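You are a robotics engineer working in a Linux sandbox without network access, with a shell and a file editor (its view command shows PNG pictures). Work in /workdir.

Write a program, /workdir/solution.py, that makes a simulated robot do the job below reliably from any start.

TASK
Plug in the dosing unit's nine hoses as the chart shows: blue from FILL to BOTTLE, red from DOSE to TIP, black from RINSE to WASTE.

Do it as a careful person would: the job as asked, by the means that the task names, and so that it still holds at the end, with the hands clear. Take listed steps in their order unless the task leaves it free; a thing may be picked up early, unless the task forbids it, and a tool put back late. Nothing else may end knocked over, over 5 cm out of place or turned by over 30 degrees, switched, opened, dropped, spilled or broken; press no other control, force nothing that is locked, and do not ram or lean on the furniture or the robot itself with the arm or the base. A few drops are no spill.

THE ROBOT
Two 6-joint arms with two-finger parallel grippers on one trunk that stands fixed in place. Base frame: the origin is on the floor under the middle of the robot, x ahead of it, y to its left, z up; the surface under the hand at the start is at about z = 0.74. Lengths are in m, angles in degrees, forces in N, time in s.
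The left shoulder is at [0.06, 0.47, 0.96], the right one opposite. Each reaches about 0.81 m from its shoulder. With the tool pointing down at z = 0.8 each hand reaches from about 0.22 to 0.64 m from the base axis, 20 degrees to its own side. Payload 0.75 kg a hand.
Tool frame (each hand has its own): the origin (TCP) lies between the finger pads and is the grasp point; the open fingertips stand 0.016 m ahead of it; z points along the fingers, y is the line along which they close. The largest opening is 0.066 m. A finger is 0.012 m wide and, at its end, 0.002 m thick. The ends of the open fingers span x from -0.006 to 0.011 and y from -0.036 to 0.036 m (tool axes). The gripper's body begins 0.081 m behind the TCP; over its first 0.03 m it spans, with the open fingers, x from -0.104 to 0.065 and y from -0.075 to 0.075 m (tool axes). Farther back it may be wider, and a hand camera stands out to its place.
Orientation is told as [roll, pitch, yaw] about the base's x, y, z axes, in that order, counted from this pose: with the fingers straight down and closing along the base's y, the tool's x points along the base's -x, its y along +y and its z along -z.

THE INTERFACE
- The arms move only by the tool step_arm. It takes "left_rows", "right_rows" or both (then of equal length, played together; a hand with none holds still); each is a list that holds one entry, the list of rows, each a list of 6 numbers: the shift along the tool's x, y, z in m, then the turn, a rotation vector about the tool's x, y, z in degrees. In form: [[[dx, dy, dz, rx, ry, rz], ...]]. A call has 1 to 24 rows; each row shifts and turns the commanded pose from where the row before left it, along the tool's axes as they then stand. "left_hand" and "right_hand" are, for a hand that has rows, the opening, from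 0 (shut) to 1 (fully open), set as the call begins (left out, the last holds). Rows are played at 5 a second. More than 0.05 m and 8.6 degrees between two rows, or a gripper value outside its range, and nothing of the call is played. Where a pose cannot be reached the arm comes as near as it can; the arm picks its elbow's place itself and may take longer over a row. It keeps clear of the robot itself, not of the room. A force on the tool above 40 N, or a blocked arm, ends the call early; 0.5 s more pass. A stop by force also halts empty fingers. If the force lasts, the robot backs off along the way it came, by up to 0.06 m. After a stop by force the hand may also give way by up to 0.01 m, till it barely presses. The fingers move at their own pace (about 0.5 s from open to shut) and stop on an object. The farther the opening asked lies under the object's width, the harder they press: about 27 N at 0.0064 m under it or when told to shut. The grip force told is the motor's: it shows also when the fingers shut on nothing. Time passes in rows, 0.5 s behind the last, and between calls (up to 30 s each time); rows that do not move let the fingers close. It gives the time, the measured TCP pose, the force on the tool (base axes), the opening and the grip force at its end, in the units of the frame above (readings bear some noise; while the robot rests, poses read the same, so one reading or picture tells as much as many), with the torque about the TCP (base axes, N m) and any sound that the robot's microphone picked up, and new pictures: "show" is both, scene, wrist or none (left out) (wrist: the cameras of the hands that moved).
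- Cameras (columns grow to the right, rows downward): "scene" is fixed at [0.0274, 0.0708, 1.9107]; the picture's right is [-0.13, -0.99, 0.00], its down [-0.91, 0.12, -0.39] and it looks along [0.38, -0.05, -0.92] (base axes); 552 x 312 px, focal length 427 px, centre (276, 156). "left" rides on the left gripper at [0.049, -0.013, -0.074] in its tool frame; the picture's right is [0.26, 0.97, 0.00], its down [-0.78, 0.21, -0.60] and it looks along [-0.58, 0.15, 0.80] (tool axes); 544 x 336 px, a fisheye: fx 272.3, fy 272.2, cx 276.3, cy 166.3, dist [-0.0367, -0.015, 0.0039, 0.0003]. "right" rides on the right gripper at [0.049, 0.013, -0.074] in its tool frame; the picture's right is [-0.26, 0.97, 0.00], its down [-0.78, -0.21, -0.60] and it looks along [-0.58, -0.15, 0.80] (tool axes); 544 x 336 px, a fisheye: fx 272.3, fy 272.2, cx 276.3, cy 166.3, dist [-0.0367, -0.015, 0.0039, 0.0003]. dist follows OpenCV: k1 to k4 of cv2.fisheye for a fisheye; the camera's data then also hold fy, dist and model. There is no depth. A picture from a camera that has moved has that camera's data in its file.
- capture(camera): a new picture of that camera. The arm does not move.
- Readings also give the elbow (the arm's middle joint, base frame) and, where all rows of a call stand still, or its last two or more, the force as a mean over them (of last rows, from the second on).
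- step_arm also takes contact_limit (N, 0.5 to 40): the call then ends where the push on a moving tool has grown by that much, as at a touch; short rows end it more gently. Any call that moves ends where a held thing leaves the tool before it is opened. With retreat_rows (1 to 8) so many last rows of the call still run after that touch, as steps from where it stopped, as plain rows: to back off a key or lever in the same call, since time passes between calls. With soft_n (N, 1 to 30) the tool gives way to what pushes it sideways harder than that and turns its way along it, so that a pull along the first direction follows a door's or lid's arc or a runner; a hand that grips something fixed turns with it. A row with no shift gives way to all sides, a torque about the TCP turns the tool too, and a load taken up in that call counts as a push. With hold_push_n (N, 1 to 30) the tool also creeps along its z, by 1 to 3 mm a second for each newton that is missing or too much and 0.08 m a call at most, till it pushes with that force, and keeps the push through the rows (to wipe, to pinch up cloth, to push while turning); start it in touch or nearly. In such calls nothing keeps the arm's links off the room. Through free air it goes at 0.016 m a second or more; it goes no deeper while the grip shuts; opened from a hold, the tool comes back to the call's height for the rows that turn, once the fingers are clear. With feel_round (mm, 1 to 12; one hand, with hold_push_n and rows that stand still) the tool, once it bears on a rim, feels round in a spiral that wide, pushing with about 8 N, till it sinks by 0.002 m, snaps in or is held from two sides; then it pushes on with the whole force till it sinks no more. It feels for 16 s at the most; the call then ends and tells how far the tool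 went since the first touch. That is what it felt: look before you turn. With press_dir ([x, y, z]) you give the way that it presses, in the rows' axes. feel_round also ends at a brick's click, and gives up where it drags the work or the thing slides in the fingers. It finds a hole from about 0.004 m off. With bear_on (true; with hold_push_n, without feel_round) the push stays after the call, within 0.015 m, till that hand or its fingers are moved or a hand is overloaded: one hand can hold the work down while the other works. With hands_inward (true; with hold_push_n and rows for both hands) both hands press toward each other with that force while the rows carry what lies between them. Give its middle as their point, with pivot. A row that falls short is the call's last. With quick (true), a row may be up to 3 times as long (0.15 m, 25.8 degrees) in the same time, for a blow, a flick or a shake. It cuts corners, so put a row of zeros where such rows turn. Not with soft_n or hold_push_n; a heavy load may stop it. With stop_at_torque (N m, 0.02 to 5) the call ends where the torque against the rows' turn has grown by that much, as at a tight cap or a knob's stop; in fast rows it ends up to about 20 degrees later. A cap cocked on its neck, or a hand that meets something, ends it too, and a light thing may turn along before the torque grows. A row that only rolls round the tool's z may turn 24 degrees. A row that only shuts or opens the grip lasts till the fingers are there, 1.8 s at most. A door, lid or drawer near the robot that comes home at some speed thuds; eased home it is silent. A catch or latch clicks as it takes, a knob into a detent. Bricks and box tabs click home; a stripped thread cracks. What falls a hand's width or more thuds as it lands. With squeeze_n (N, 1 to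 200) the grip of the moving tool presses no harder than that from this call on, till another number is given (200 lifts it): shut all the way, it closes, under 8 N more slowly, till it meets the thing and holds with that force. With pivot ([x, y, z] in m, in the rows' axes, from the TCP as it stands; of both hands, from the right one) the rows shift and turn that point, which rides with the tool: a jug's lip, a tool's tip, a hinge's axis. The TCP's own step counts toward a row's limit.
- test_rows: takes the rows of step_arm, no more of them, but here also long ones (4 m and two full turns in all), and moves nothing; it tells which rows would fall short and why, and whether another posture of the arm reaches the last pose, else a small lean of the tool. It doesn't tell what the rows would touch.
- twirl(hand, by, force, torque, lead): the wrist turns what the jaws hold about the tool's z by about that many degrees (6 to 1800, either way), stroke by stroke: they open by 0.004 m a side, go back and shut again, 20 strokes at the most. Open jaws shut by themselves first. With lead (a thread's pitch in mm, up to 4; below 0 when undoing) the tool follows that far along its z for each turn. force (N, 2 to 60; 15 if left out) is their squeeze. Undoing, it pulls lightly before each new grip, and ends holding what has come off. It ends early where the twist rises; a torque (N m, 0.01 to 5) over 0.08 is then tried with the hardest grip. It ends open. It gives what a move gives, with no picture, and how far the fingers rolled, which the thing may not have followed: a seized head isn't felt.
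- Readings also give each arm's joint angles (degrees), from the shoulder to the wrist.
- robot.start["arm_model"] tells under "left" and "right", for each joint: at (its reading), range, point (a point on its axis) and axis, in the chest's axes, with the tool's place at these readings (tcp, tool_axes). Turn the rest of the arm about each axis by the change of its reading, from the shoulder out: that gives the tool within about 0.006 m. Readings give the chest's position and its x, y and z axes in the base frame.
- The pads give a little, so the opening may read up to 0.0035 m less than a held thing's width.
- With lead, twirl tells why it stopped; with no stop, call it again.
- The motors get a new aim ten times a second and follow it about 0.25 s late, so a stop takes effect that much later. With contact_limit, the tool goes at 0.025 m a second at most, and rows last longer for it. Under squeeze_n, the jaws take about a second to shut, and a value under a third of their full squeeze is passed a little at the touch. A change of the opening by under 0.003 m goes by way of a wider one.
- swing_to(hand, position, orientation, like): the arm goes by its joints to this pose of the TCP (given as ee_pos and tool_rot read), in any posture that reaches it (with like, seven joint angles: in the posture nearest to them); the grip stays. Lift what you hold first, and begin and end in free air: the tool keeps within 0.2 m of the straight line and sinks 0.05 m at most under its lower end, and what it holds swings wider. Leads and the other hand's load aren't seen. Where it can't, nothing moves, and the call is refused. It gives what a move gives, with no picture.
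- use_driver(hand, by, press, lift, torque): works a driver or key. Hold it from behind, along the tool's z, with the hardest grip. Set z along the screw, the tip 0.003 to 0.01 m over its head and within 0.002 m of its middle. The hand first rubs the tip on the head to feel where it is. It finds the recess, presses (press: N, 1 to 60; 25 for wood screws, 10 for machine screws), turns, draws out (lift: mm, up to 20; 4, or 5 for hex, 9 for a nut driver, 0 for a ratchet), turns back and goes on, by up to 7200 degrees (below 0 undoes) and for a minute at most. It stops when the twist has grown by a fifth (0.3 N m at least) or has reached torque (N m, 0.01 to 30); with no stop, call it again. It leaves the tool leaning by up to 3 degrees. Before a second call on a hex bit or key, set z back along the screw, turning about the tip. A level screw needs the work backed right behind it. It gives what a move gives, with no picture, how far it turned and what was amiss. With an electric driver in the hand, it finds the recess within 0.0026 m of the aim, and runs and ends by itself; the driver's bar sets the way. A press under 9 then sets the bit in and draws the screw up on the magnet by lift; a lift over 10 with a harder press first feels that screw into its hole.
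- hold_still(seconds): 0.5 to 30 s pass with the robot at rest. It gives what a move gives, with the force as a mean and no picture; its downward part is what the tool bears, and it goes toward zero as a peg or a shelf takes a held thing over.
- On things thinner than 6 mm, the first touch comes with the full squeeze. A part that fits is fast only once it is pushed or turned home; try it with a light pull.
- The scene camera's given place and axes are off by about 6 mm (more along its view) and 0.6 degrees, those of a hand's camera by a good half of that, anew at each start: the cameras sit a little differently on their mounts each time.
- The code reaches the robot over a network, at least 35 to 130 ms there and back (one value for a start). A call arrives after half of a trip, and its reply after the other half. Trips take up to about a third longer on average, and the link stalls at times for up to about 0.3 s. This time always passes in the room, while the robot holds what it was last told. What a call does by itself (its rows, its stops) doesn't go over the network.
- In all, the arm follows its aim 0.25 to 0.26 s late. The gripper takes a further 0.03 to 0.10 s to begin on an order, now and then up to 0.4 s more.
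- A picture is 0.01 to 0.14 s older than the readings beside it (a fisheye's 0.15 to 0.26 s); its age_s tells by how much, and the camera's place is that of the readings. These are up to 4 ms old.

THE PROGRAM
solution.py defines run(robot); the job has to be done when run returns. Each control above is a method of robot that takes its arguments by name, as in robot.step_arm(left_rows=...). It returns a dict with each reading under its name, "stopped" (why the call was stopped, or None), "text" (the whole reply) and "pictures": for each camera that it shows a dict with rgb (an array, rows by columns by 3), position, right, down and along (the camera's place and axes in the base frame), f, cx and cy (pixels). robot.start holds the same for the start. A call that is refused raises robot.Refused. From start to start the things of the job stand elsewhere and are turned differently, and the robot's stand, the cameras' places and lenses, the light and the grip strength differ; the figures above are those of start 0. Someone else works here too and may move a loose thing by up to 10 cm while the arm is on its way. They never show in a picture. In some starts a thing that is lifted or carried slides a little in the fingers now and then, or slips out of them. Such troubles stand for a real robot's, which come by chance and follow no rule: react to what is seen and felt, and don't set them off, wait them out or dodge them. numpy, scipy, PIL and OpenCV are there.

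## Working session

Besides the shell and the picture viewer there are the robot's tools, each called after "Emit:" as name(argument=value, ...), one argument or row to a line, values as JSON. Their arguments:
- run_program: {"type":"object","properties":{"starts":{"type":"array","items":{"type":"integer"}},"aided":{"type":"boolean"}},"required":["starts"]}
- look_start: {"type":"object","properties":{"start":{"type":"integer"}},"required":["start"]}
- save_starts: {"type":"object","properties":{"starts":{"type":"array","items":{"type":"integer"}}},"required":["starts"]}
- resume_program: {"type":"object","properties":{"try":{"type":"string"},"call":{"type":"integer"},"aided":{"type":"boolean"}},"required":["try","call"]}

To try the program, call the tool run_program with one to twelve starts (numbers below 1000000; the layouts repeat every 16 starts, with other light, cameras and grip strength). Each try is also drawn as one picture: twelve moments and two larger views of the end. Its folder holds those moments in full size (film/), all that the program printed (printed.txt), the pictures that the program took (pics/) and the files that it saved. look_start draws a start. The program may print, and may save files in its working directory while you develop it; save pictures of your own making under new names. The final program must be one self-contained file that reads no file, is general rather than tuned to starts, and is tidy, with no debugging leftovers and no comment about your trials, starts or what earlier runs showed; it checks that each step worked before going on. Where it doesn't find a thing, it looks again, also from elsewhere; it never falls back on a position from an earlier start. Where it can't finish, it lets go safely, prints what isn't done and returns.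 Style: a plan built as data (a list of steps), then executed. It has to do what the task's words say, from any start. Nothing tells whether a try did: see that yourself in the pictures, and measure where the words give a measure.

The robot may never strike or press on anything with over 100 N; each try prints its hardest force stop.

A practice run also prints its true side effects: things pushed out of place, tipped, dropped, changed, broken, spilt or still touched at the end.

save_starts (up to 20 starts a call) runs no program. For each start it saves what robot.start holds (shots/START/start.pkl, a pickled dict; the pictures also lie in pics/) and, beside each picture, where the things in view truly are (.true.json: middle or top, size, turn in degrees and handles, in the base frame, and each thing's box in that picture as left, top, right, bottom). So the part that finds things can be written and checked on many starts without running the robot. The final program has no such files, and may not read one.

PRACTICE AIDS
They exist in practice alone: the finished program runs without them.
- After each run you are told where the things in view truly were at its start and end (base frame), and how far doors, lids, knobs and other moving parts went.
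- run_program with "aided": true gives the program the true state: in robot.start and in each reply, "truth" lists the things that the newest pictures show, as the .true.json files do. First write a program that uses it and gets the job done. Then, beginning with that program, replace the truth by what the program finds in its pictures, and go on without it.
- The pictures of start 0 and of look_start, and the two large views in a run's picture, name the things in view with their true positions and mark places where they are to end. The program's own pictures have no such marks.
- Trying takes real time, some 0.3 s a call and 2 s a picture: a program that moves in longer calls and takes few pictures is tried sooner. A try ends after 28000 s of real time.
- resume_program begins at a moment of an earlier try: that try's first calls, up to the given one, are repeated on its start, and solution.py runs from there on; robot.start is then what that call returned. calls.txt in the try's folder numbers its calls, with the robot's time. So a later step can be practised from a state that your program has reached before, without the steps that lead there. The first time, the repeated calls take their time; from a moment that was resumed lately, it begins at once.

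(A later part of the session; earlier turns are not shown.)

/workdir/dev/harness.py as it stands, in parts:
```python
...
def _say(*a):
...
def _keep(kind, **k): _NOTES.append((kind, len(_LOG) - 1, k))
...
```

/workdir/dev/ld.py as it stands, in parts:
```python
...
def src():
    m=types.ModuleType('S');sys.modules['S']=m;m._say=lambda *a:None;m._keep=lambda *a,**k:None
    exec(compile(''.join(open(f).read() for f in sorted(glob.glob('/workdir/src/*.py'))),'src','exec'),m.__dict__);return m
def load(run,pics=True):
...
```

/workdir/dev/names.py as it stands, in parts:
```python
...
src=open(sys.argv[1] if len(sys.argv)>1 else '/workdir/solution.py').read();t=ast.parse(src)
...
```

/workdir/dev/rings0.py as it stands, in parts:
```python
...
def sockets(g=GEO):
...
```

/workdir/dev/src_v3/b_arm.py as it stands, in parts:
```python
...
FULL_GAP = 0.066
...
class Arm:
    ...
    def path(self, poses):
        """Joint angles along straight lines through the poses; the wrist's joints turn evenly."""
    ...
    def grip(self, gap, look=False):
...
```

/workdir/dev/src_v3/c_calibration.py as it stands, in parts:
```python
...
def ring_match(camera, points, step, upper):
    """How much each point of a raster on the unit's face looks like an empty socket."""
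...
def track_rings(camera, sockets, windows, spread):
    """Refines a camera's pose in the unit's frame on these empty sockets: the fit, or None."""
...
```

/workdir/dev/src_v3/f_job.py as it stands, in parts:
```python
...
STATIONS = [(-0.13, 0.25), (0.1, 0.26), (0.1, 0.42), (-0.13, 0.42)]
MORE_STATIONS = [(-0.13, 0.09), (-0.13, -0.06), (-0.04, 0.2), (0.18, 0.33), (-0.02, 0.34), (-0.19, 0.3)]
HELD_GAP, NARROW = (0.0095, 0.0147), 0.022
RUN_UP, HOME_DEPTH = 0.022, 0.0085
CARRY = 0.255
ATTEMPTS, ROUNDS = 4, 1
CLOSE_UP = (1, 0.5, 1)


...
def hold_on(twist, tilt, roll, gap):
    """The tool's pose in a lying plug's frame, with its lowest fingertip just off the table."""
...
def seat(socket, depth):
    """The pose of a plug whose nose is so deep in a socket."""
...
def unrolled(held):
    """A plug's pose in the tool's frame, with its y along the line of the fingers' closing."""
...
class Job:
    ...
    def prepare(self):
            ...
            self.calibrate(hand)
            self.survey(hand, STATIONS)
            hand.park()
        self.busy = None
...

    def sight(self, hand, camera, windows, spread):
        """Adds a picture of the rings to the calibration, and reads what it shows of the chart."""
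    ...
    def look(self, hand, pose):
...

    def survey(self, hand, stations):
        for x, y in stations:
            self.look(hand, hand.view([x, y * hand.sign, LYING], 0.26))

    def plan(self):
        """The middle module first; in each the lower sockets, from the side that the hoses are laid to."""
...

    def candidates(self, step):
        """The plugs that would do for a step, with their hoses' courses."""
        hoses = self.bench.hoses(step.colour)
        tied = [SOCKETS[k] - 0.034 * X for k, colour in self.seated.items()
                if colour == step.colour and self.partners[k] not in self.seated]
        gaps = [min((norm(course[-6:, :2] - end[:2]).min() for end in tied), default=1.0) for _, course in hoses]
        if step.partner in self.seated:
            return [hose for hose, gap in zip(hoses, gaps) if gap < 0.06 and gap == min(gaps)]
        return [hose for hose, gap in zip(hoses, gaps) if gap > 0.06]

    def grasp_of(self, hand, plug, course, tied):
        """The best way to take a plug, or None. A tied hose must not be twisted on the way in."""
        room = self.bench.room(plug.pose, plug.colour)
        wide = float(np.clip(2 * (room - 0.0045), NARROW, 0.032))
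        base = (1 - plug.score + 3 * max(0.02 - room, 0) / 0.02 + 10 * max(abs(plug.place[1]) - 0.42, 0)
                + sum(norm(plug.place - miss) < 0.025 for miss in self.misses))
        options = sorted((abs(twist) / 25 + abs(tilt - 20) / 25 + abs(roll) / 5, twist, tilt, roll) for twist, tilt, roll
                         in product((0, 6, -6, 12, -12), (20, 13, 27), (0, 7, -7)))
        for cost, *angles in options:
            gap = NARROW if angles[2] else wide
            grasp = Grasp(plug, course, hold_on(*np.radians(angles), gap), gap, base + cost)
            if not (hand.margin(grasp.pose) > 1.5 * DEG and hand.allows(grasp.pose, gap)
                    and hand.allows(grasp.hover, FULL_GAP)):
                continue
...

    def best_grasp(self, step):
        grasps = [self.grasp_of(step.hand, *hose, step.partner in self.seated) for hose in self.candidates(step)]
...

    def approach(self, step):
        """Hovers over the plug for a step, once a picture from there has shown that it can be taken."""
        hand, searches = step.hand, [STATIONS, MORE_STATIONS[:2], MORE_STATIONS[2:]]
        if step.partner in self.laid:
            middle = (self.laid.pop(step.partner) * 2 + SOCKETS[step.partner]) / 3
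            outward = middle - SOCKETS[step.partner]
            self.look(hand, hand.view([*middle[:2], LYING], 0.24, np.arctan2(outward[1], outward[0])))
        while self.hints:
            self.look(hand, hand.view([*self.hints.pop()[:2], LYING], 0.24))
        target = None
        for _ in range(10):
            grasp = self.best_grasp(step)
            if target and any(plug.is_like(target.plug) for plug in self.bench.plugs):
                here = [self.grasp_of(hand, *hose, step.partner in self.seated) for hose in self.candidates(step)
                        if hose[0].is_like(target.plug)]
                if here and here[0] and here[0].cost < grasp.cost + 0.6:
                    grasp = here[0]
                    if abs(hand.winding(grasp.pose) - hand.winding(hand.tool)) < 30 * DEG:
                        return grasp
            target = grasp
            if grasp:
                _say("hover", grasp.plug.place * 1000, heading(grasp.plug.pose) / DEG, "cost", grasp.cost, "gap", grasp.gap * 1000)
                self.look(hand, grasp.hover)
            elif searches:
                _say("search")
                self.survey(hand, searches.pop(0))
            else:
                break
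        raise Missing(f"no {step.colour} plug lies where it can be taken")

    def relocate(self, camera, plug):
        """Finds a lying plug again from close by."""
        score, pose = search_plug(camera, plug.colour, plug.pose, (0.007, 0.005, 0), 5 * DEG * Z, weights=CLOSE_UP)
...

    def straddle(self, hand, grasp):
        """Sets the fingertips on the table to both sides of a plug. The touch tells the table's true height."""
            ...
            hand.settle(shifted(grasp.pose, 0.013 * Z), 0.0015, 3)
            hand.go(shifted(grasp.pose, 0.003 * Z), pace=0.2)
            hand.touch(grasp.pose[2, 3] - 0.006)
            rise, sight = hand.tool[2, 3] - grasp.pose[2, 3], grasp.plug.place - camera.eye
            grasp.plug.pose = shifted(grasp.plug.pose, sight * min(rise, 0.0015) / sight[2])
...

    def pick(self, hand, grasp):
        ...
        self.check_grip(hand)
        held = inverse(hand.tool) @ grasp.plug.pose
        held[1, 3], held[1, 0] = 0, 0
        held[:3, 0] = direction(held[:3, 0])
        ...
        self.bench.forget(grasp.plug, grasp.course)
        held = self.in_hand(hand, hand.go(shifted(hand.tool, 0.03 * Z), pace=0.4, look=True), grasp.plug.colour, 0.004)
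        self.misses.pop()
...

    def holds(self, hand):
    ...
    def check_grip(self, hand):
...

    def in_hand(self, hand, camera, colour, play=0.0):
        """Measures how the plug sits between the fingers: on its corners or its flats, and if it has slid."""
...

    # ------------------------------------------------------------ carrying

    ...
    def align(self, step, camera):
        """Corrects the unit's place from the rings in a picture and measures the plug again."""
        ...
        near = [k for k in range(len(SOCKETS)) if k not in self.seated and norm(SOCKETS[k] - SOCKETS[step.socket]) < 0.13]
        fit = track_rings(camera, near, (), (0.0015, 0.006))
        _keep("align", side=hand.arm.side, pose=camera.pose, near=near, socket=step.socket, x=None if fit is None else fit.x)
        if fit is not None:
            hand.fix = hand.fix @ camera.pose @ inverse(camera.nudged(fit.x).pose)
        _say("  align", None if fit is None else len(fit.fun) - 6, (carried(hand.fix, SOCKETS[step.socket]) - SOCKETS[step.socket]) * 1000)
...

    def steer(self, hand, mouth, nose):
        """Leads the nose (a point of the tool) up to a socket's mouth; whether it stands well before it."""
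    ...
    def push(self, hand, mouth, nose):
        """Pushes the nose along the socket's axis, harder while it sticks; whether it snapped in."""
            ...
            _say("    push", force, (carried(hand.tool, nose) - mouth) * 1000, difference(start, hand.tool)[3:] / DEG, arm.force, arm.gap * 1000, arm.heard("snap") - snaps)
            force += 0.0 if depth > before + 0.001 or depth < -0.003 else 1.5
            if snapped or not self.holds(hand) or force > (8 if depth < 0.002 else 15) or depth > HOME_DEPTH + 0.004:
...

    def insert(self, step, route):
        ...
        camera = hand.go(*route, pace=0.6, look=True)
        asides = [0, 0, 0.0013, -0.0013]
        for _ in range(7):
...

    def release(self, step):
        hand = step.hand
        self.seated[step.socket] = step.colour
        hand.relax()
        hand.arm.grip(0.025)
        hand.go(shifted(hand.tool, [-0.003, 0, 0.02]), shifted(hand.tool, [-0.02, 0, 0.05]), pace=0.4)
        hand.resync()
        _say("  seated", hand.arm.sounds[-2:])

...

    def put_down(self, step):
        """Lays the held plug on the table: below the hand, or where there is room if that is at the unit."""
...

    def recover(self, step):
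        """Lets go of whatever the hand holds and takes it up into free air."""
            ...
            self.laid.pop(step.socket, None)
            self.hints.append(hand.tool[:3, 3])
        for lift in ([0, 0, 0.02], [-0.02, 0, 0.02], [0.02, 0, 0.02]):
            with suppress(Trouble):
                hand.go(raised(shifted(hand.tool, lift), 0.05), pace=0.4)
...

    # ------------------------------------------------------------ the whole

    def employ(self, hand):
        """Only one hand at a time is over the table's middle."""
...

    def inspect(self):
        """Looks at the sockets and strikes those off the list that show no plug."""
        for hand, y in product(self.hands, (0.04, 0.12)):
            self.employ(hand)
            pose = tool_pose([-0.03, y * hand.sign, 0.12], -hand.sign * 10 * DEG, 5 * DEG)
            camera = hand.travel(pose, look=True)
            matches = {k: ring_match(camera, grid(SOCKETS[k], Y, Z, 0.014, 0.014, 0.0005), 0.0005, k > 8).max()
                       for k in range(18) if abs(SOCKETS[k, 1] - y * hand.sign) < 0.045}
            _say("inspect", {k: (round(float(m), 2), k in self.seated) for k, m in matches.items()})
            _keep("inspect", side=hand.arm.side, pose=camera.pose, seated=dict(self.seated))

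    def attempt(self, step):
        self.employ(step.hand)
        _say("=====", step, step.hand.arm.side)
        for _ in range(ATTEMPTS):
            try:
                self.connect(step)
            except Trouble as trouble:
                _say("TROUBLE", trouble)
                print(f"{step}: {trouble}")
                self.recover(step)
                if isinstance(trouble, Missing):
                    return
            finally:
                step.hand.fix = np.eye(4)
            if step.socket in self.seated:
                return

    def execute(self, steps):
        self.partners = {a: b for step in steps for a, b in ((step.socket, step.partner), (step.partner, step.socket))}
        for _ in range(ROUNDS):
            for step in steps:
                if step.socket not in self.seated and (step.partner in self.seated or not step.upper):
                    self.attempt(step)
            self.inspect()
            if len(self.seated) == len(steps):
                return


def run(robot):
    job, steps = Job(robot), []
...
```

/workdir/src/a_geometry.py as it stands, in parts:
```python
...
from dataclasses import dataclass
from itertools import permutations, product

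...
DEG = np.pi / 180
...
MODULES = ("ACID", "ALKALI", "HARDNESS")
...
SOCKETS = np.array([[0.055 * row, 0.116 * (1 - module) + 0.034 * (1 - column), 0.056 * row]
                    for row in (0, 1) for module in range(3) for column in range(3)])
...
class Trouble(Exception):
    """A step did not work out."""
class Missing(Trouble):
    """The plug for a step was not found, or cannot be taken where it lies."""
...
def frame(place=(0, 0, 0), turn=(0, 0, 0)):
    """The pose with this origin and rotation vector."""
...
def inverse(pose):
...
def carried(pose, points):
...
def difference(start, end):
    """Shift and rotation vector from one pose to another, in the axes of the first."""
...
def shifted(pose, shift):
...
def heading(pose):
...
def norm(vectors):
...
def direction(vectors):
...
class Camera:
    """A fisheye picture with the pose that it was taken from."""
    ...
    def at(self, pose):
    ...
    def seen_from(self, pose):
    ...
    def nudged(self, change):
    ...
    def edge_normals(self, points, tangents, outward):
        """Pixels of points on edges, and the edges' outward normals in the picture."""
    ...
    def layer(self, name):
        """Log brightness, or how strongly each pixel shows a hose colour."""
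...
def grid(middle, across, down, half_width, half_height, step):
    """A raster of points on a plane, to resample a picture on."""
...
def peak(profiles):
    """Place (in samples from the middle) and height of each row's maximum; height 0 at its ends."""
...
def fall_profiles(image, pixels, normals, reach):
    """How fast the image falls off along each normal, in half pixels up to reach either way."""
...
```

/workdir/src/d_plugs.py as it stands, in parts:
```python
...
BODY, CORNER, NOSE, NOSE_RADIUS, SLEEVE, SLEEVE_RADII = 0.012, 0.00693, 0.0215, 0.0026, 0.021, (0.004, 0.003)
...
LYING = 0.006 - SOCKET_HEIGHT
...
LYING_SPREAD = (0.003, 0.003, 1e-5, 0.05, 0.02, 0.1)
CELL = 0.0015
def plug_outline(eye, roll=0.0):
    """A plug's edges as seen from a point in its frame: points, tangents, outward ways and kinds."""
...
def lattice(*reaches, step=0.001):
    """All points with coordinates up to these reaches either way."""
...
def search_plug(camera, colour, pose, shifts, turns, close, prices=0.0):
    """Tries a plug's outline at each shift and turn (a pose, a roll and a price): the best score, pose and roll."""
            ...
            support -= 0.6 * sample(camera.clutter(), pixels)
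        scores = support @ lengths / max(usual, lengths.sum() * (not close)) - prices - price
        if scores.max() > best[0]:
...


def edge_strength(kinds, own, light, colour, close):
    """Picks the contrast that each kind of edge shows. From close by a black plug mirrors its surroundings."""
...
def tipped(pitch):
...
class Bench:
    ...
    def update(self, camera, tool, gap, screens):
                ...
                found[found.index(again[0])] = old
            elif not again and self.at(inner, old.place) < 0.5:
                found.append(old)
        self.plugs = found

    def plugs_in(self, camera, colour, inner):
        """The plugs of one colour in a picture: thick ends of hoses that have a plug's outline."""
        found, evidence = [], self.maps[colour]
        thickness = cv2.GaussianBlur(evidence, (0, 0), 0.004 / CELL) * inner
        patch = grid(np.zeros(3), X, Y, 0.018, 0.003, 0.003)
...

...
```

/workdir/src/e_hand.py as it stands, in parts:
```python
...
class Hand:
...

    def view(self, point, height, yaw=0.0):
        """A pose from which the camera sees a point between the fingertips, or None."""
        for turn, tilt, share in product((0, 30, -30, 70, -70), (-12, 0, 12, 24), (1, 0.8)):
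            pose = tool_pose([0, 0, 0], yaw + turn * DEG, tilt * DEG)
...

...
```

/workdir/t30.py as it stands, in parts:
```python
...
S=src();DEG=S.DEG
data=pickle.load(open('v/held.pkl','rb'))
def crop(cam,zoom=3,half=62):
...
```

```bash
cd /workdir && cat > dev/ed.py <<'EOF'
def sub(f,a,b,cnt=1):
    s=open(f).read();assert s.count(a)>=1,(f,a[:60]);open(f,'w').write(s.replace(a,b) if cnt==0 else s.replace(a,b,cnt))
def between(f,a,b,new):
    s=open(f).read();i=s.index(a);j=s.index(b,i);open(f,'w').write(s[:i]+new+s[j:])
A,B,C,D,E,F=('/workdir/src/'+n+'.py' for n in 'a_geometry b_arm c_calibration d_plugs e_hand f_job'.split())
EOF
python3 - <<'EOF'
import sys;sys.path.insert(0,'dev')
from ed import *
sub(D,'/ max(usual, lengths.sum() * (not close))','/ (usual if close else lengths.sum())')
sub(D,'''            elif not again and self.at(inner, old.place) < 0.5:
                found.append(old)
''','''            elif not again and (self.at(inner, old.place) < 0.5
                                or old.score > 0.7 and self.at(self.thickness(old.colour), old.place) > 0.55):
                found.append(old)
''')
sub(D,'''    def plugs_in(self''','''    def thickness(self, colour):
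        return cv2.GaussianBlur(self.maps[colour], (0, 0), 0.004 / CELL)

    def plugs_in(self''')
sub(D,'thickness = cv2.GaussianBlur(evidence, (0, 0), 0.004 / CELL) * inner','thickness = self.thickness(colour) * inner')
sub(E,'''    def view(self, point, height, yaw=0.0):''','''    def view(self, point, height, yaw=0.0, tilts=(-12, 0, 12, 24)):''')
sub(E,'product((0, 30, -30, 70, -70), (-12, 0, 12, 24), (1, 0.8))','product((0, 30, -30, 70, -70), tilts, (1, 0.8))')
sub(F,'CLOSE_UP = (1, 0.5, 1)\n','')
sub(F,'ATTEMPTS, ROUNDS = 4, 1','ATTEMPTS, ROUNDS = 3, 3')
sub(F,'''    def survey(self, hand, stations):
        for x, y in stations:
            self.look(hand, hand.view([x, y * hand.sign, LYING], 0.26))

''','')
sub(F,'''            self.survey(hand, STATIONS)
''','''            for x, y in STATIONS:
                self.look(hand, hand.view([x, y * hand.sign, LYING], 0.26))
''')
between(F,'    def candidates(self, step):','    def grasp_of','''    def candidates(self, step):
        """The plugs that would do for a step, with their hoses' courses."""
        tied = {k: self.bench.hose_to(colour, k) for k, colour in self.seated.items()
                if colour == step.colour and self.partners[k] not in self.seated}
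        if step.partner in tied:
            return [tied[step.partner]] if tied[step.partner] else []
        return [(plug, course) for plug, course in self.bench.hoses(step.colour)
                if not any(hose and hose[0] is plug for hose in tied.values())]

    def lookouts(self, step):
        """Poses from which to search for a step's plug, the likeliest first."""
        hand = step.hand
        if step.partner in self.seated:
            socket = SOCKETS[step.partner]
            laid = self.laid.get(step.partner, socket + hand.sign * Y) - socket
            first = (np.arctan2(abs(laid[1]), -laid[0]) + 55 * DEG) / 2
            for angle in first + np.array([0, -30, 30, -60, -90]) * DEG:
                place = [-0.15 * np.cos(angle), socket[1] + 0.15 * hand.sign * np.sin(angle), LYING]
                yield hand.view(place, 0.24, hand.sign * (np.pi - angle))
        for x, y in STATIONS + MORE_STATIONS:
            yield hand.view([x, y * hand.sign, LYING], 0.26)

''')
between(F,'        options = sorted((abs(twist)','        for cost, *angles','''        best_tilt = 20 - round(plug.pitch / DEG)
        options = sorted((abs(twist) / 25 + abs(lean) / 25 + abs(roll) / 5, twist, best_tilt + lean, roll)
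                         for twist, lean, roll in product((0, 6, -6, 12, -12), (0, -7, 7), (0, 7, -7)))
''')
between(F,'    def approach(self, step):','    def straddle','''    def approach(self, step):
        """Hovers over the plug for a step, once a picture from there has shown that it can be taken."""
        hand, lookouts, target = step.hand, filter(np.any, self.lookouts(step)), None
        while self.hints:
            self.look(hand, hand.view([*self.hints.pop()[:2], LYING], 0.24))
        for _ in range(22):
            grasps = [self.grasp_of(hand, *hose, step.partner in self.seated) for hose in self.candidates(step)]
            grasps = sorted(filter(None, grasps), key=lambda grasp: grasp.cost)
            here = [grasp for grasp in grasps if target and grasp.plug.is_like(target.plug)
                    and grasp.cost < grasps[0].cost + 0.6]
            if here and abs(hand.winding(here[0].pose) - hand.winding(hand.tool)) < 30 * DEG:
                return here[0]
            target = next(iter(here + grasps), None)
            pose = target.hover if target else next(lookouts, None)
            if pose is None:
                break
            _say("hover", target.plug.place * 1000, heading(target.plug.pose) / DEG, "pitch", target.plug.pitch / DEG, "cost", target.cost, "gap", target.gap * 1000) if target else _say("search")
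            self.look(hand, pose)
        raise Missing(f"no {step.colour} plug lies where it can be taken")

    def relocate(self, camera, plug):
        """Finds a lying plug again from close by."""
        score, pose, roll = search_plug(camera, plug.colour, plug.pose, lattice(0.008, 0.005, 0, step=0.0007),
                                        lying_turns((0, 4, -4, 8, -8), (0, 6, 12, 18)), True)
        pose = fit_plug(camera, plug.colour, pose, roll, LYING_SPREAD, True)
        _say("  relocate", difference(plug.pose, pose)[:3] * 1000, difference(plug.pose, pose)[3:] / DEG, score)
        _keep("plug", pose=camera.pose, colour=plug.colour, plug=pose, roll=roll, prior=plug.pose)
        if score < 0.17:
            raise Trouble("the plug is no longer where it lay")
        plug.set(pose)

''')
between(F,'    def best_grasp(self, step):','    def approach','')
sub(F,'''            hand.go(shifted(grasp.pose, 0.003 * Z), pace=0.2)
            hand.touch(grasp.pose[2, 3] - 0.006)
''','''            hand.go(shifted(grasp.pose, 0.002 * Z), pace=0.2)
            hand.touch()
''')
sub(F,'held = inverse(hand.tool) @ grasp.plug.pose\n','held = inverse(hand.tool) @ grasp.plug.pose @ tipped(grasp.plug.pitch)\n')
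sub(F,'grasp.plug.colour, 0.004)','grasp.plug.colour, True)')
between(F,'    def in_hand(self','    # ------------------------------------------------------------ carrying','''    def in_hand(self, hand, camera, colour, fresh=False):
        """Measures how the plug sits between the fingers: on its corners or its flats, and if it has slid."""
        self.check_grip(hand)
        camera, gap = camera.at(hand.arm.mount), hand.arm.gap
        rolls = np.radians([0] if gap > 0.0127 else [30] if gap < 0.0118 else [-17, 17])
        turns = [(frame(turn=pitch * DEG * Y), roll, (pitch / 160) ** 2)
                 for pitch in sorted(range(-24, 25, 4), key=abs) for roll in rolls]
        shifts = lattice(0.009, 0, 0.006, step=0.0005)
        shifts = shifts[carried(self.held, shifts)[:, 2] < 0.018]
        prices = (norm(shifts / [0.048, 1, 0.024])) ** 2
        wide = search_plug(camera, colour, self.held, shifts, turns, True, prices)
        near = search_plug(camera, colour, self.held, lattice(0.004 * fresh, 0, 0, step=0.0005), turns[:len(rolls)], True)
        slid = wide[0] > near[0] + (0.04 if fresh else 0.07)
        score, start, roll = wide if slid else near
        spread = (0.001, 0.0002, 0.0007 if slid else 0.0004, 0.1, 0.04, 0.005)
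        fitted = fit_plug(camera, colour, start, roll, spread, True)
        _say("  held", fitted[:3, 3] * 1000, "off", difference(self.held, fitted) * ([1000] * 3 + [57.3] * 3), "scores", near[0], wide[0], "SLID" * int(slid), gap * 1000)
        _keep("held", side=hand.arm.side, pose=camera.pose, colour=colour, plug=fitted, prior=self.held, roll=roll)
        if slid and score < 0.18:
            raise Trouble("the plug has shifted in the fingers")
        if slid or fresh:
            self.held = unrolled(fitted)
        return unrolled(fitted)

''')
sub(F,'''        fit = track_rings(camera, near, (), (0.0015, 0.006))
''','''        camera = camera.at(hand.fix @ camera.pose)
        fit = track_rings(camera, near, (), (0.0007, 0.003))
''')
sub(F,'hand.fix = hand.fix @ camera.pose @ inverse(camera.nudged(fit.x).pose)','hand.fix = camera.pose @ inverse(camera.nudged(fit.x).pose)')
sub(F,'force += 0.0 if depth > before + 0.001 or depth < -0.003 else 1.5','force += 0.0 if depth > before + 0.001 else 1.5')
between(F,'        asides = [0, 0, 0.0013','    def release','''        asides, sight = [0.0, 0.0013, -0.0013], direction(mouth - camera.eye)
        for _ in range(7):
            held = self.align(step, camera)
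            entry = self.entry(hand, step.socket, held) @ inverse(held)
            camera = hand.go(seat(step.socket, -RUN_UP) @ entry, seat(step.socket, -0.012) @ entry, pace=0.2, look=True)
            nose = carried(self.align(step, camera), NOSE * X)
            if self.steer(hand, mouth + asides[0] * Z, nose):
                aside = asides.pop(0)
                if self.push(hand, mouth + aside * Z, nose):
                    _keep("home", side=hand.arm.side, tool=hand.tool, nose=nose, socket=step.socket)
                    return
                hand.relax()
                # Where the nose met the face tells how far along the line of sight it was misjudged.
                stall = (carried(hand.tool, nose) - mouth)[0]
                if aside == 0:
                    asides.insert(0, np.clip(stall * sight[2] / sight[0], -0.0018, 0.0022))
            camera = hand.go(shifted(hand.tool, (mouth[0] - RUN_UP - carried(hand.tool, nose)[0]) * X), pace=0.15, look=True)
            if not asides:
                break
        raise Trouble("the plug would not go in")

''')
sub(F,'''        self.seated[step.socket] = step.colour
        hand.relax()
''','''        self.seated[step.socket] = step.colour
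        self.laid.pop(step.partner, None)
        if step.partner not in self.seated:
            self.bench.expect(step.colour, SOCKETS[step.socket])
        hand.relax()
''')
sub(F,'''            self.hints.append(hand.tool[:3, 3])
''','''            self.hints.append(hand.tool[:3, 3])
            self.bench.expect(step.colour, hand.tool[:3, 3])
''')
sub(F,'''    def put_down(self, step):''','''    def pinches(self, step):
        """Places where a hose for a step can be pinched, near its plug first: the tool's pose in the plug's frame."""
        hand, hoses = step.hand, self.candidates(step)
        for index, (plug, course), flip, tilt in product(range(3, 24, 2), hoses, (0, np.pi), (0, 15, -15)):
            along = course[index - 1] - course[index + 1]
            place = frame(course[index], np.arctan2(along[1], along[0]) * Z)
            hold = frame(turn=flip * Z) @ hold_on(0, tilt * DEG, 0, NARROW)
            if (self.bench.room(place, step.colour) > 0.014 and self.bench.at(self.bench.maps[step.colour], course[index]) > 0.5
                    and hand.allows(place @ hold, NARROW) and hand.allows(raised(place @ hold, 0.06), FULL_GAP)):
                yield plug, course, place @ hold, frame(-(BODY + 0.006 * index) * X) @ hold

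    def draw_out(self, step):
        """Pinches a hose whose plug cannot be taken where it lies, and lays that plug where there is room."""
        hand, landing = step.hand, self.landing(step)
        for plug, course, pinch, hold in self.pinches(step):
            down = shifted(landing @ hold, 0.008 * Z)
            if hand.allows(down, NARROW) and abs(hand.winding(down) - hand.winding(pinch)) < np.pi:
                break
        else:
            raise Missing(f"no {step.colour} hose lies where it can be taken")
        _say("draw out", pinch[:3, 3] * 1000, facing(pinch) / DEG, down[:3, 3] * 1000, facing(down) / DEG)
        hand.travel(raised(pinch, 0.05))
        hand.go(shifted(pinch, 0.013 * Z), pace=0.5, gap=NARROW)
        hand.settle(shifted(pinch, 0.013 * Z), 0.0015, 3)
        hand.go(shifted(pinch, 0.002 * Z), pace=0.2)
        hand.touch()
        hand.arm.grip(0.001)
        _say("  pinched", hand.arm.gap * 1000)
        if not 0.002 < hand.arm.gap < 0.009:
            raise Trouble("the fingers did not get the hose")
        height = 0.02 if step.partner in self.seated else 0.1
        hand.go(*hand.first_clear([[raised(pinch, height), raised(down, height), down]], NARROW), pace=0.5)
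        self.bench.forget(plug, course)
        self.let_go(step)

    def put_down(self, step):''')
between(F,'    def recover(self, step):','    # ------------------------------------------------------------ the whole','''    def let_go(self, step):
        """Opens the hand, takes it up into free air, and notes where to look for what it held."""
        hand = step.hand
        with suppress(Trouble):
            hand.relax()
            hand.arm.grip(max(hand.arm.gap, 0.026))
        if step.socket not in self.seated and hand.tool[2, 3] < TRAVEL:
            self.hints.append(hand.tool[:3, 3])
        self.bench.expect(step.colour, hand.tool[:3, 3])
        for lift in ([0, 0, 0.02], [-0.02, 0, 0.02], [0.02, 0, 0.02]):
            with suppress(Trouble):
                hand.go(raised(shifted(hand.tool, lift), 0.05), pace=0.4)
                hand.resync()
                return

    def recover(self, step):
        """Lays down whatever the hand holds."""
        if step.socket not in self.seated:
            self.laid.pop(step.socket, None)
            with suppress(Trouble):
                step.hand.relax()
                if self.holds(step.hand):
                    self.put_down(step)
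        self.let_go(step)

''')
between(F,'    def inspect(self):','def run(robot)','''    def inspect(self):
        """Looks at each module and strikes the sockets that show no plug off the list."""
        for module, hand in zip(range(len(MODULES)), (0, 0, 1)):
            hand, middle = self.hands[hand], (SOCKETS[3 * module + 1] + SOCKETS[3 * module + 10]) / 2
            self.employ(hand)
            pose = hand.view(middle, 0.17, -hand.sign * 10 * DEG, (12, 20, 5))
            if pose is None:
                continue
            camera = hand.travel(pose, look=True)
            _keep("inspect", side=hand.arm.side, pose=camera.pose, seated=dict(self.seated), module=module)
            for k in [k for k in range(18) if k % 9 // 3 == module]:
                match = ring_match(camera, grid(SOCKETS[k], Y, Z, 0.013, 0.013, 0.0005), 0.0005, k > 8).max()
                _say("inspect", k, float(match), k in self.seated)
                if match > 0.95 and k in self.seated:
                    self.bench.expect(self.seated.pop(k), SOCKETS[k])

    def attempt(self, step, last_resort):
        self.employ(step.hand)
        _say("=====", step, step.hand.arm.side)
        action = self.connect
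        for _ in range(ATTEMPTS + last_resort):
            try:
                action(step)
                action = self.connect
            except Missing as trouble:
                _say("TROUBLE", trouble)
                print(f"{step}: {trouble}")
                if not last_resort or action == self.draw_out:
                    return
                action = self.draw_out
            except Trouble as trouble:
                _say("TROUBLE", trouble)
                print(f"{step}: {trouble}")
                self.recover(step)
                action = self.connect
            finally:
                step.hand.fix = np.eye(4)
            if step.socket in self.seated:
                return

    def execute(self, steps):
        """Works through the steps. One that fails gets another turn after the others of its row of sockets."""
        self.partners = {a: b for step in steps for a, b in ((step.socket, step.partner), (step.partner, step.socket))}
        rows = [list(row) for _, row in groupby(steps, key=lambda step: (step.socket // 3, step.hand))]
        for _ in range(ROUNDS):
            for row in rows:
                for last_resort, step in product((False, True), row):
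                    if step.socket not in self.seated and (step.partner in self.seated or not step.upper):
                        self.attempt(step, last_resort)
            self.inspect()
            if len(self.seated) == len(steps):
                return


''')
sub(A,'from itertools import permutations, product','from itertools import groupby, permutations, product')
EOF
python3 dev/names.py; cat > t34.py <<'EOF'
import sys,time;sys.path.insert(0,'dev')
from ld import *
S=src();DEG=S.DEG;X,Y,Z=np.eye(3)
said=[];S._say=lambda *a:said.append(a)
class H:
    def __init__(s,mount,gap): s.arm=types.SimpleNamespace(mount=mount,gap=gap,side='x')
job=S.Job.__new__(S.Job);t=time.time()
for run in sys.argv[2:]:
    L,N=load(run);n=0
    for kind,call,k in N:
        if kind not in('plug','held') or k['colour'] not in sys.argv[1]: continue
        o=L[call][2]
        if kind=='plug':
            cam=S.Camera(dict(next(iter(o['pictures'].values()))),k['pose']);p=S.Plug(k['colour'],1,1).set(k['plug']);old=p.pose
            try: job.relocate(cam,p)
            except S.Trouble: pass
            d=S.difference(old,p.pose);print('\n%s %4d %-5s %.2f dx %4.1f %4.1f yaw %3d p %2d'%(run[4:],call,k['colour'],said[-1][-1],d[0]*1e3,d[1]*1e3,d[5]/DEG,p.pitch/DEG),end=' ');first=True;n=0
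        else:
            cam=S.Camera(dict(o['pictures'][k['side']]),k['pose']);h=H(k['pose'],o[k['side']+'_finger_gap'])
            if first: job.held=S.unrolled(k['prior']@S.frame([d[0],0.00042*(1 if k['side']=='right' else -1)*(run[:3]=='014'),0])@S.tipped(p.pitch));ref=job.held
            try: f=job.in_hand(h,cam,k['colour'],first)
            except S.Trouble: print('SHIFTED',end='');f=job.held
            a=said[-1];e=S.difference(ref,f);nose=S.carried(S.inverse(ref)@f,S.NOSE*X)-S.NOSE*X;n+=1
            if n<5: print('|%2d %2d%s %4.1f %4.1f %3d'%(a[5]*100,a[6]*100,'S' if a[7] else ' ',nose[0]*1e3,nose[2]*1e3,round(e[4]/DEG)),end='')
            if first: ref=f
            first=False
print(time.time()-t)
EOF
python3 t34.py black 014_start2 014_start5 014_start16 014_start18 015_start1 015_start3;  python3 t34.py red,blue 014_start5 015_start1 015_start3
```

```text
undefined {} {}
unused []

start2  123 black 0.42 dx -0.0 -0.7 yaw   5 p  1 
start2  127 black 0.37 dx  0.0 -0.8 yaw   6 p  1 
start2  134 black 0.35 dx -4.2  0.7 yaw   0 p  5 
start2  140 black 0.31 dx -0.9  0.5 yaw  -1 p  6 
start2  145 black 0.35 dx -5.0  0.9 yaw   0 p  5 
start2  150 black 0.32 dx -1.6  0.7 yaw  -1 p  6 |19 30S  8.4 -3.5  -5|29 31   0.0  0.2   0|28 29   0.2 -0.0   0
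start2  209 black 0.29 dx -1.6  0.4 yaw   0 p 17 
start2  213 black 0.15 dx -0.0  0.0 yaw   0 p  0 
start2  218 black 0.30 dx -1.8  0.5 yaw   0 p 17 
start2  223 black 0.16 dx -0.0  0.0 yaw   0 p  0 
start2  228 black 0.29 dx -0.9  0.3 yaw   0 p 17 
start2  233 black 0.16 dx -0.0  0.0 yaw   0 p  0 
start5  153 black 0.39 dx  0.5 -0.1 yaw   0 p  0 
start5  158 black 0.36 dx -0.3  0.0 yaw   0 p  0 |37 37   1.0  0.0   0|30 31   0.2  0.2  -1|28 28  -0.0  0.3  -1
start5  216 black 0.30 dx  0.1  0.1 yaw   0 p  0 
start5  218 black 0.26 dx -0.1 -0.7 yaw   3 p  0 
start5  223 black 0.31 dx  0.4  0.0 yaw   0 p  0 
start5  227 black 0.24 dx  0.0 -1.9 yaw   3 p  0 
start5  232 black 0.31 dx -0.0  0.1 yaw   0 p  0 
start5  236 black 0.25 dx -0.5 -1.4 yaw   5 p  0 
start16  125 black 0.42 dx  1.0 -0.2 yaw   0 p  4 
start16  130 black 0.36 dx -0.5  0.0 yaw   0 p  4 |29 32   0.7  0.1  -1|30 34   0.4 -0.2   0|29 31   0.6 -0.4   0|17 28S  1.8  2.4  -2
start16  162 black 0.41 dx  0.3 -0.0 yaw   0 p  1 
start16  166 black 0.40 dx -0.0  0.0 yaw   0 p  1 |37 40   0.4 -0.6   1|32 34   0.1  0.2  -1|30 32   0.2  0.0  -1
start16  236 black 0.38 dx  0.4 -0.1 yaw   0 p  0 
start16  241 black 0.30 dx  0.5  0.2 yaw  -1 p  0 |32 32  -0.1 -0.1   0|27 28   0.3  0.2  -1|26 30   0.1 -0.2   0
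start18  124 black 0.47 dx  0.1 -0.0 yaw   0 p  1 
start18  127 black 0.47 dx -1.5  0.2 yaw   0 p  1 
start18  135 black 0.37 dx -3.1  0.4 yaw   0 p  4 
start18  140 black 0.32 dx -1.8  0.2 yaw   0 p  5 
start18  145 black 0.37 dx -2.3  0.3 yaw   0 p  2 
start18  148 black 0.31 dx -5.5  0.7 yaw  -1 p  5 |23 39S  7.6 -2.5  -4|37 37   0.2  0.2  -1|33 34   0.1  0.0   0
start18  211 black 0.38 dx  1.0 -0.2 yaw   0 p  0 
start18  214 black 0.35 dx  0.1 -0.0 yaw   0 p  1 
start18  219 black 0.39 dx  0.8 -0.2 yaw   0 p  0 
start18  224 black 0.39 dx  0.7 -0.2 yaw   0 p  0 
start18  231 black 0.33 dx -0.2 -1.1 yaw   7 p  0 
start1  120 black 0.35 dx  0.0 -0.0 yaw   0 p  0 |28 32   2.5  1.8  -4|27 28  -0.1  0.2   0|27 27  -0.2  0.3   0
start1  179 black 0.36 dx  0.2 -0.1 yaw   0 p  0 |35 35   1.1  0.1   0|28 28   0.1  0.2   0|25 26   0.0 -0.2   0
start1  276 black 0.43 dx -0.0  0.0 yaw   0 p  0 |36 35   3.2  0.6  -1|35 36  -0.2  0.1   0|34 34  -0.2  0.2   0
start1  475 black 0.44 dx -0.1  0.0 yaw   0 p  0 |38 38  -0.0 -0.3   0|21 37S  1.3  1.4  -7|32 32   1.3  1.5  -8
start1  508 black 0.38 dx -0.5 -0.5 yaw   0 p  4 |34 35   0.9 -0.2   0|22 29  -0.1  0.5  -1|21 28S  0.8  0.4  -2|23 25   0.7  0.3  -2
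start1  603 black 0.40 dx -0.9 -0.3 yaw   1 p 11 |33 35   0.2  0.3  -1|27 27   0.3  0.3  -1|26 31   0.5  0.6  -1|25 32S  3.7  4.0 -10
start1  666 black 0.38 dx -0.8 -0.2 yaw   0 p 13 |30 31  -1.2 -0.2   0|22 26   0.2  0.1   0|18 32S  7.0  6.8 -14|26 28   6.6  6.1 -12
start3  118 black 0.43 dx  0.0  0.0 yaw   0 p  1 |38 38   1.9  1.1  -2|35 35  -0.1  0.2   0|30 32  -0.1  0.3  -1
start3  182 black 0.36 dx  0.2  0.0 yaw   0 p  0 |33 34   0.2 -0.8   2|25 31   0.2  0.2  -1|23 28  -0.1  0.4  -1
start3  279 black 0.42 dx  0.1  0.0 yaw   0 p  1 
start3  295 black 0.42 dx  0.0  0.0 yaw   0 p  1 |34 34   1.8  1.0  -2|29 31  -0.0  0.3  -1|24 29   0.0  0.2  -1
start3  421 black 0.35 dx -0.1  0.1 yaw   0 p  0 |21 25S  1.7  1.9   1
start3  443 black 0.29 dx  0.1 -0.1 yaw   0 p  0 
start3  463 black 0.30 dx -0.0 -0.0 yaw   0 p  0 
start3  483 black 0.33 dx  0.1 -0.0 yaw   0 p  0 |31 33  -0.0 -0.2   0|20 20  -0.1 -0.3   0|18 19  -0.1 -0.4   0
start3  575 black 0.48 dx  5.2  0.1 yaw   3 p  0 |29 29   0.1  0.1   0|31 31  -0.1 -0.3   1|31 32   0.0 -0.1   0
start3  613 black 0.41 dx -0.1  3.5 yaw   1 p  4 |36 36  -0.2  0.1   0|36 36   0.1  0.1  -1|35 36  -0.0  0.2  -1|34 37   0.1  0.7  -224.71348762512207

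start5   29 blue  0.53 dx  3.0  0.4 yaw   0 p  0 
start5   34 blue  0.53 dx  0.6  0.1 yaw   0 p  0 |41 42   0.2 -0.2   0|38 38  -0.1  0.0   0|35 35  -0.1  0.1   0
start5   63 blue  0.50 dx  4.8  0.4 yaw   2 p 13 
start5   68 blue  0.40 dx -0.5 -0.8 yaw   3 p 12 
start5   73 blue  0.51 dx  3.1  0.3 yaw   0 p 12 
start5   77 blue  0.39 dx -1.4 -0.2 yaw   0 p 12 |36 39   0.2  0.3  -1|41 41  -0.2 -0.1   0|42 42  -0.1 -0.1   0
start5  123 red   0.51 dx  0.2 -0.1 yaw   0 p  0 
start5  126 red   0.49 dx  0.6 -0.2 yaw   0 p  0 |46 46  -1.8  0.0   0|41 41   0.0  0.1   0|42 42   0.0  0.1   0
start5  186 red   0.41 dx -1.3  0.1 yaw   0 p  0 
start5  190 red   0.44 dx  0.2 -0.0 yaw   0 p  0 |44 45   0.0  0.0   0|35 40  -0.2  0.3  -1|36 38  -0.4  0.2   0
start1   29 blue  0.53 dx -0.1 -0.0 yaw   0 p  0 |45 45  -0.7  0.5  -1|42 42  -0.3  0.1   0|42 42  -0.3  0.2   0
start1   62 blue  0.44 dx -0.1  0.0 yaw   0 p  0 |43 43   1.3 -0.5   1|37 37   0.0  0.3  -1|39 39   0.0  0.2   0
start1   90 red   0.53 dx  0.0  0.0 yaw   0 p  0 |36 36   0.1  1.0  -2|42 42  -0.4  0.3   0|42 42  -0.5  0.4   0
start1  152 red   0.45 dx -1.0  0.7 yaw   1 p  7 |48 53S  0.1  1.1  -3|27 30  -0.5  0.3   0|29 33  -0.6  0.3   0
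start1  209 blue  0.54 dx -0.1  0.0 yaw   0 p  0 |43 43  -0.2 -0.0   0|44 45  -0.4  0.2   0|41 41  -0.3  0.2   0
start1  245 red   0.56 dx -0.1  0.0 yaw   0 p  1 |37 37  -0.3  0.4  -1|37 37  -0.2 -0.1   0|35 36  -0.0  0.0   0
start1  308 blue  0.47 dx -0.0  0.0 yaw   0 p  0 |34 34   1.3  1.0  -1|39 39  -0.4  0.4   0|38 38  -0.3  0.4   0
start1  338 red   0.40 dx  0.0 -0.0 yaw   0 p  0 |42 44  -0.6  0.7   0|40 40  -0.3  0.6  -1|40 40  -0.4  0.7  -1
start1  405 red   0.55 dx  0.0 -0.0 yaw   0 p  0 |45 46   0.7  0.5  -1|44 46  -0.1  0.1   0|43 45  -0.2  0.2   0
start1  439 blue  0.51 dx  0.0  0.0 yaw   0 p  0 |36 36   0.9  0.3  -1|35 36  -0.1  0.2   0|34 35  -0.1  0.2   0
start1  763 red   0.49 dx -0.0 -0.0 yaw   0 p  0 |41 46S -1.9  1.5   1|37 37   0.1  0.1   0|39 39   0.1  0.2  -1|36 36   0.1  0.1  -1
start1  827 blue  0.45 dx -0.1  0.0 yaw   0 p  0 |40 44S -0.7  1.6  -3|44 44  -0.1 -0.0   1|40 41   0.0 -0.0   1|35 37   0.0  0.9  -2
start3   28 blue  0.55 dx -0.0 -0.0 yaw   0 p  0 |42 44   1.1  1.0  -2|44 51S  0.4  0.2  -2|45 46  -0.1  0.4  -1
start3   61 blue  0.53 dx -0.0 -0.0 yaw   0 p  0 |44 44  -0.4  0.1   0|46 47   0.0  0.2  -1|44 46  -0.0  0.2  -1
start3   87 red   0.51 dx  0.0 -0.0 yaw   0 p  1 |39 41  -0.2  0.2  -1|42 42   0.2  0.1   0|37 38   0.1  0.0   0
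start3  152 red   0.42 dx  0.0 -0.0 yaw   0 p  0 |43 44   1.1  0.1   0|33 34  -0.5  0.4   0|35 35  -0.5  0.4   0
start3  213 blue  0.54 dx -0.1 -0.0 yaw   0 p  0 |45 45  -0.3  0.3  -1|44 44  -0.1  0.0   0|40 41  -0.5 -0.0   0
start3  245 red   0.49 dx  0.0 -0.0 yaw   0 p  0 |39 40   1.7  0.7  -2|41 41  -0.2  0.2   0|41 42  -0.3  0.3   0
start3  337 blue  0.48 dx  0.0  0.0 yaw   0 p  0 
start3  349 blue  0.48 dx  0.1  0.0 yaw   0 p  0 
start3  361 blue  0.47 dx  0.1  0.0 yaw   0 p  0 |43 44  -0.1 -0.6   1|37 41  -0.1  0.4  -1|34 37   0.0  0.4  -1
start3  392 red   0.42 dx -0.0  0.0 yaw   0 p  0 |44 44   0.4 -0.3   1|36 38  -0.1  0.3  -1|37 38  -0.1  0.4  -1
start3  512 red   0.56 dx -0.0 -0.0 yaw   0 p  0 |44 44   0.9  1.2  -2|47 47  -0.4  0.2   0|45 45  -0.3  0.2   0
start3  545 blue  0.54 dx -0.0  0.0 yaw   0 p  0 |39 40   1.7  0.4  -1|46 46  -0.3  0.0   0|46 46  -0.4  0.1   0
start3  669 red   0.49 dx -0.2 -0.0 yaw   0 p  0 |46 46  -0.1  0.8  -1|44 44  -0.3  0.2   0|43 43  -0.3  0.2   0|43 43  -0.3  0.3   0
start3  759 red   0.45 dx -0.6 -0.7 yaw   0 p  7 |49 50  -0.2 -1.4   4|46 46  -0.5  0.2   0|40 40  -0.4  0.1   0
start3  790 blue  0.53 dx -0.0 -0.0 yaw   0 p  0 |46 50S -0.3  1.2  -1|45 47  -0.2  0.2   0|45 49  -0.3  0.2   0|44 48  -0.3  0.2   0
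start3  918 blue  0.55 dx -0.0 -0.0 yaw   0 p  0 |42 42   0.4  0.2   0|39 42  -0.1  0.6  -2|38 41   0.0  0.6  -2|31 41S  0.3  3.1 -1225.635168313980103
```

```bash
cd /workdir && cat > t35.py <<'EOF'
import sys,time;sys.path.insert(0,'dev')
from ld import *
S=src();DEG=S.DEG;X,Y,Z=np.eye(3)
data=pickle.load(open('v/held.pkl','rb'));R={}
for run,call,first,p,k,gap in data:
    c=k['colour']
    if run[:3]!='015' or (c=='black' and call>500): continue
    cam=S.Camera(p,k['pose']);roll=k['roll']
    pose=S.fit_plug(cam,c,k['plug'],roll,(0.003,0.0002,0.003,0.1,0.1,0.005),True)
    seen=cam.seen_from(pose);pts,tan,out,kinds=S.plug_outline(seen.eye,roll);px,nor=seen.edge_normals(pts,tan,out)
    own,light=(S.fall_profiles(cam.layer(n),px,nor,2.5) for n in (c,'light'))
    off,st=S.peak(S.edge_strength(kinds[:,None],own,light,c,True))
    for q,kk,o,s in zip(pts,kinds,off/2,st):
        part='rim' if q[0]<-0.0205 else 'sleeve' if q[0]<-0.01201 else 'rear' if q[0]<-0.01199 else 'mid' if q[0]<0.01199 else 'front' if q[0]<0.01201 else 'nose' if q[0]<0.0194 else 'tip'
        R.setdefault((c=='black',part,int(kk)),[]).append(o if s>0.03 else np.nan)
    R.setdefault((c=='black','dpose',0),[]).append(S.difference(k['plug'],pose)*([1000]*3+[57.3]*3))
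for key in sorted(R): v=np.array(R[key]);print(key,len(v),'found %.2f'%np.isfinite(v).mean(),np.nanmedian(v,0).round(2),np.nanstd(v,0).round(2))
EOF
python3 t35.py
```

```text
(False, 'dpose', 0) 100 found 1.00 [-0.54 -0.02  0.39  0.13  0.18  0.02] [0.98 0.09 0.7  0.99 0.96 0.15]
(False, 'front', 0) 864 found 1.00 -0.02 0.31
(False, 'mid', 1) 1600 found 0.78 0.14 0.61
(False, 'mid', 4) 1504 found 0.79 0.26 0.58
(False, 'nose', 2) 7 found 1.00 0.62 1.09
(False, 'rear', 0) 499 found 0.92 -0.29 0.56
(False, 'rear', 3) 864 found 0.78 0.15 0.66
(False, 'rim', 3) 490 found 0.80 -0.25 0.64
(False, 'sleeve', 1) 403 found 0.98 -0.33 0.45
(False, 'tip', 2) 285 found 0.69 -0.24 0.88
(True, 'dpose', 0) 25 found 1.00 [-0.15  0.02  0.12  0.03 -0.02 -0.04] [0.47 0.07 0.4  0.78 0.44 0.14]
(True, 'front', 0) 225 found 0.81 -0.18 0.69
(True, 'mid', 1) 400 found 0.54 0.24 0.96
(True, 'mid', 4) 400 found 0.78 0.41 0.53
(True, 'nose', 2) 1 found 0.00 nan nan
(True, 'rear', 0) 118 found 0.93 -0.17 0.43
(True, 'rear', 3) 225 found 0.61 0.07 0.76
(True, 'rim', 3) 122 found 0.70 -0.21 0.58
(True, 'sleeve', 1) 107 found 0.96 -0.68 0.66
(True, 'tip', 2) 73 found 0.49 -0.12 0.76/workdir/t35.py:17: RuntimeWarning: All-NaN slice encountered
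  for key in sorted(R): v=np.array(R[key]);print(key,len(v),'found %.2f'%np.isfinite(v).mean(),np.nanmedian(v,0).round(2),np.nanstd(v,0).round(2))
numpy/lib/_nanfunctions_impl.py:2015: RuntimeWarning: Degrees of freedom <= 0 for slice.
  var = nanvar(a, axis=axis, dtype=dtype, out=out, ddof=ddof,
```

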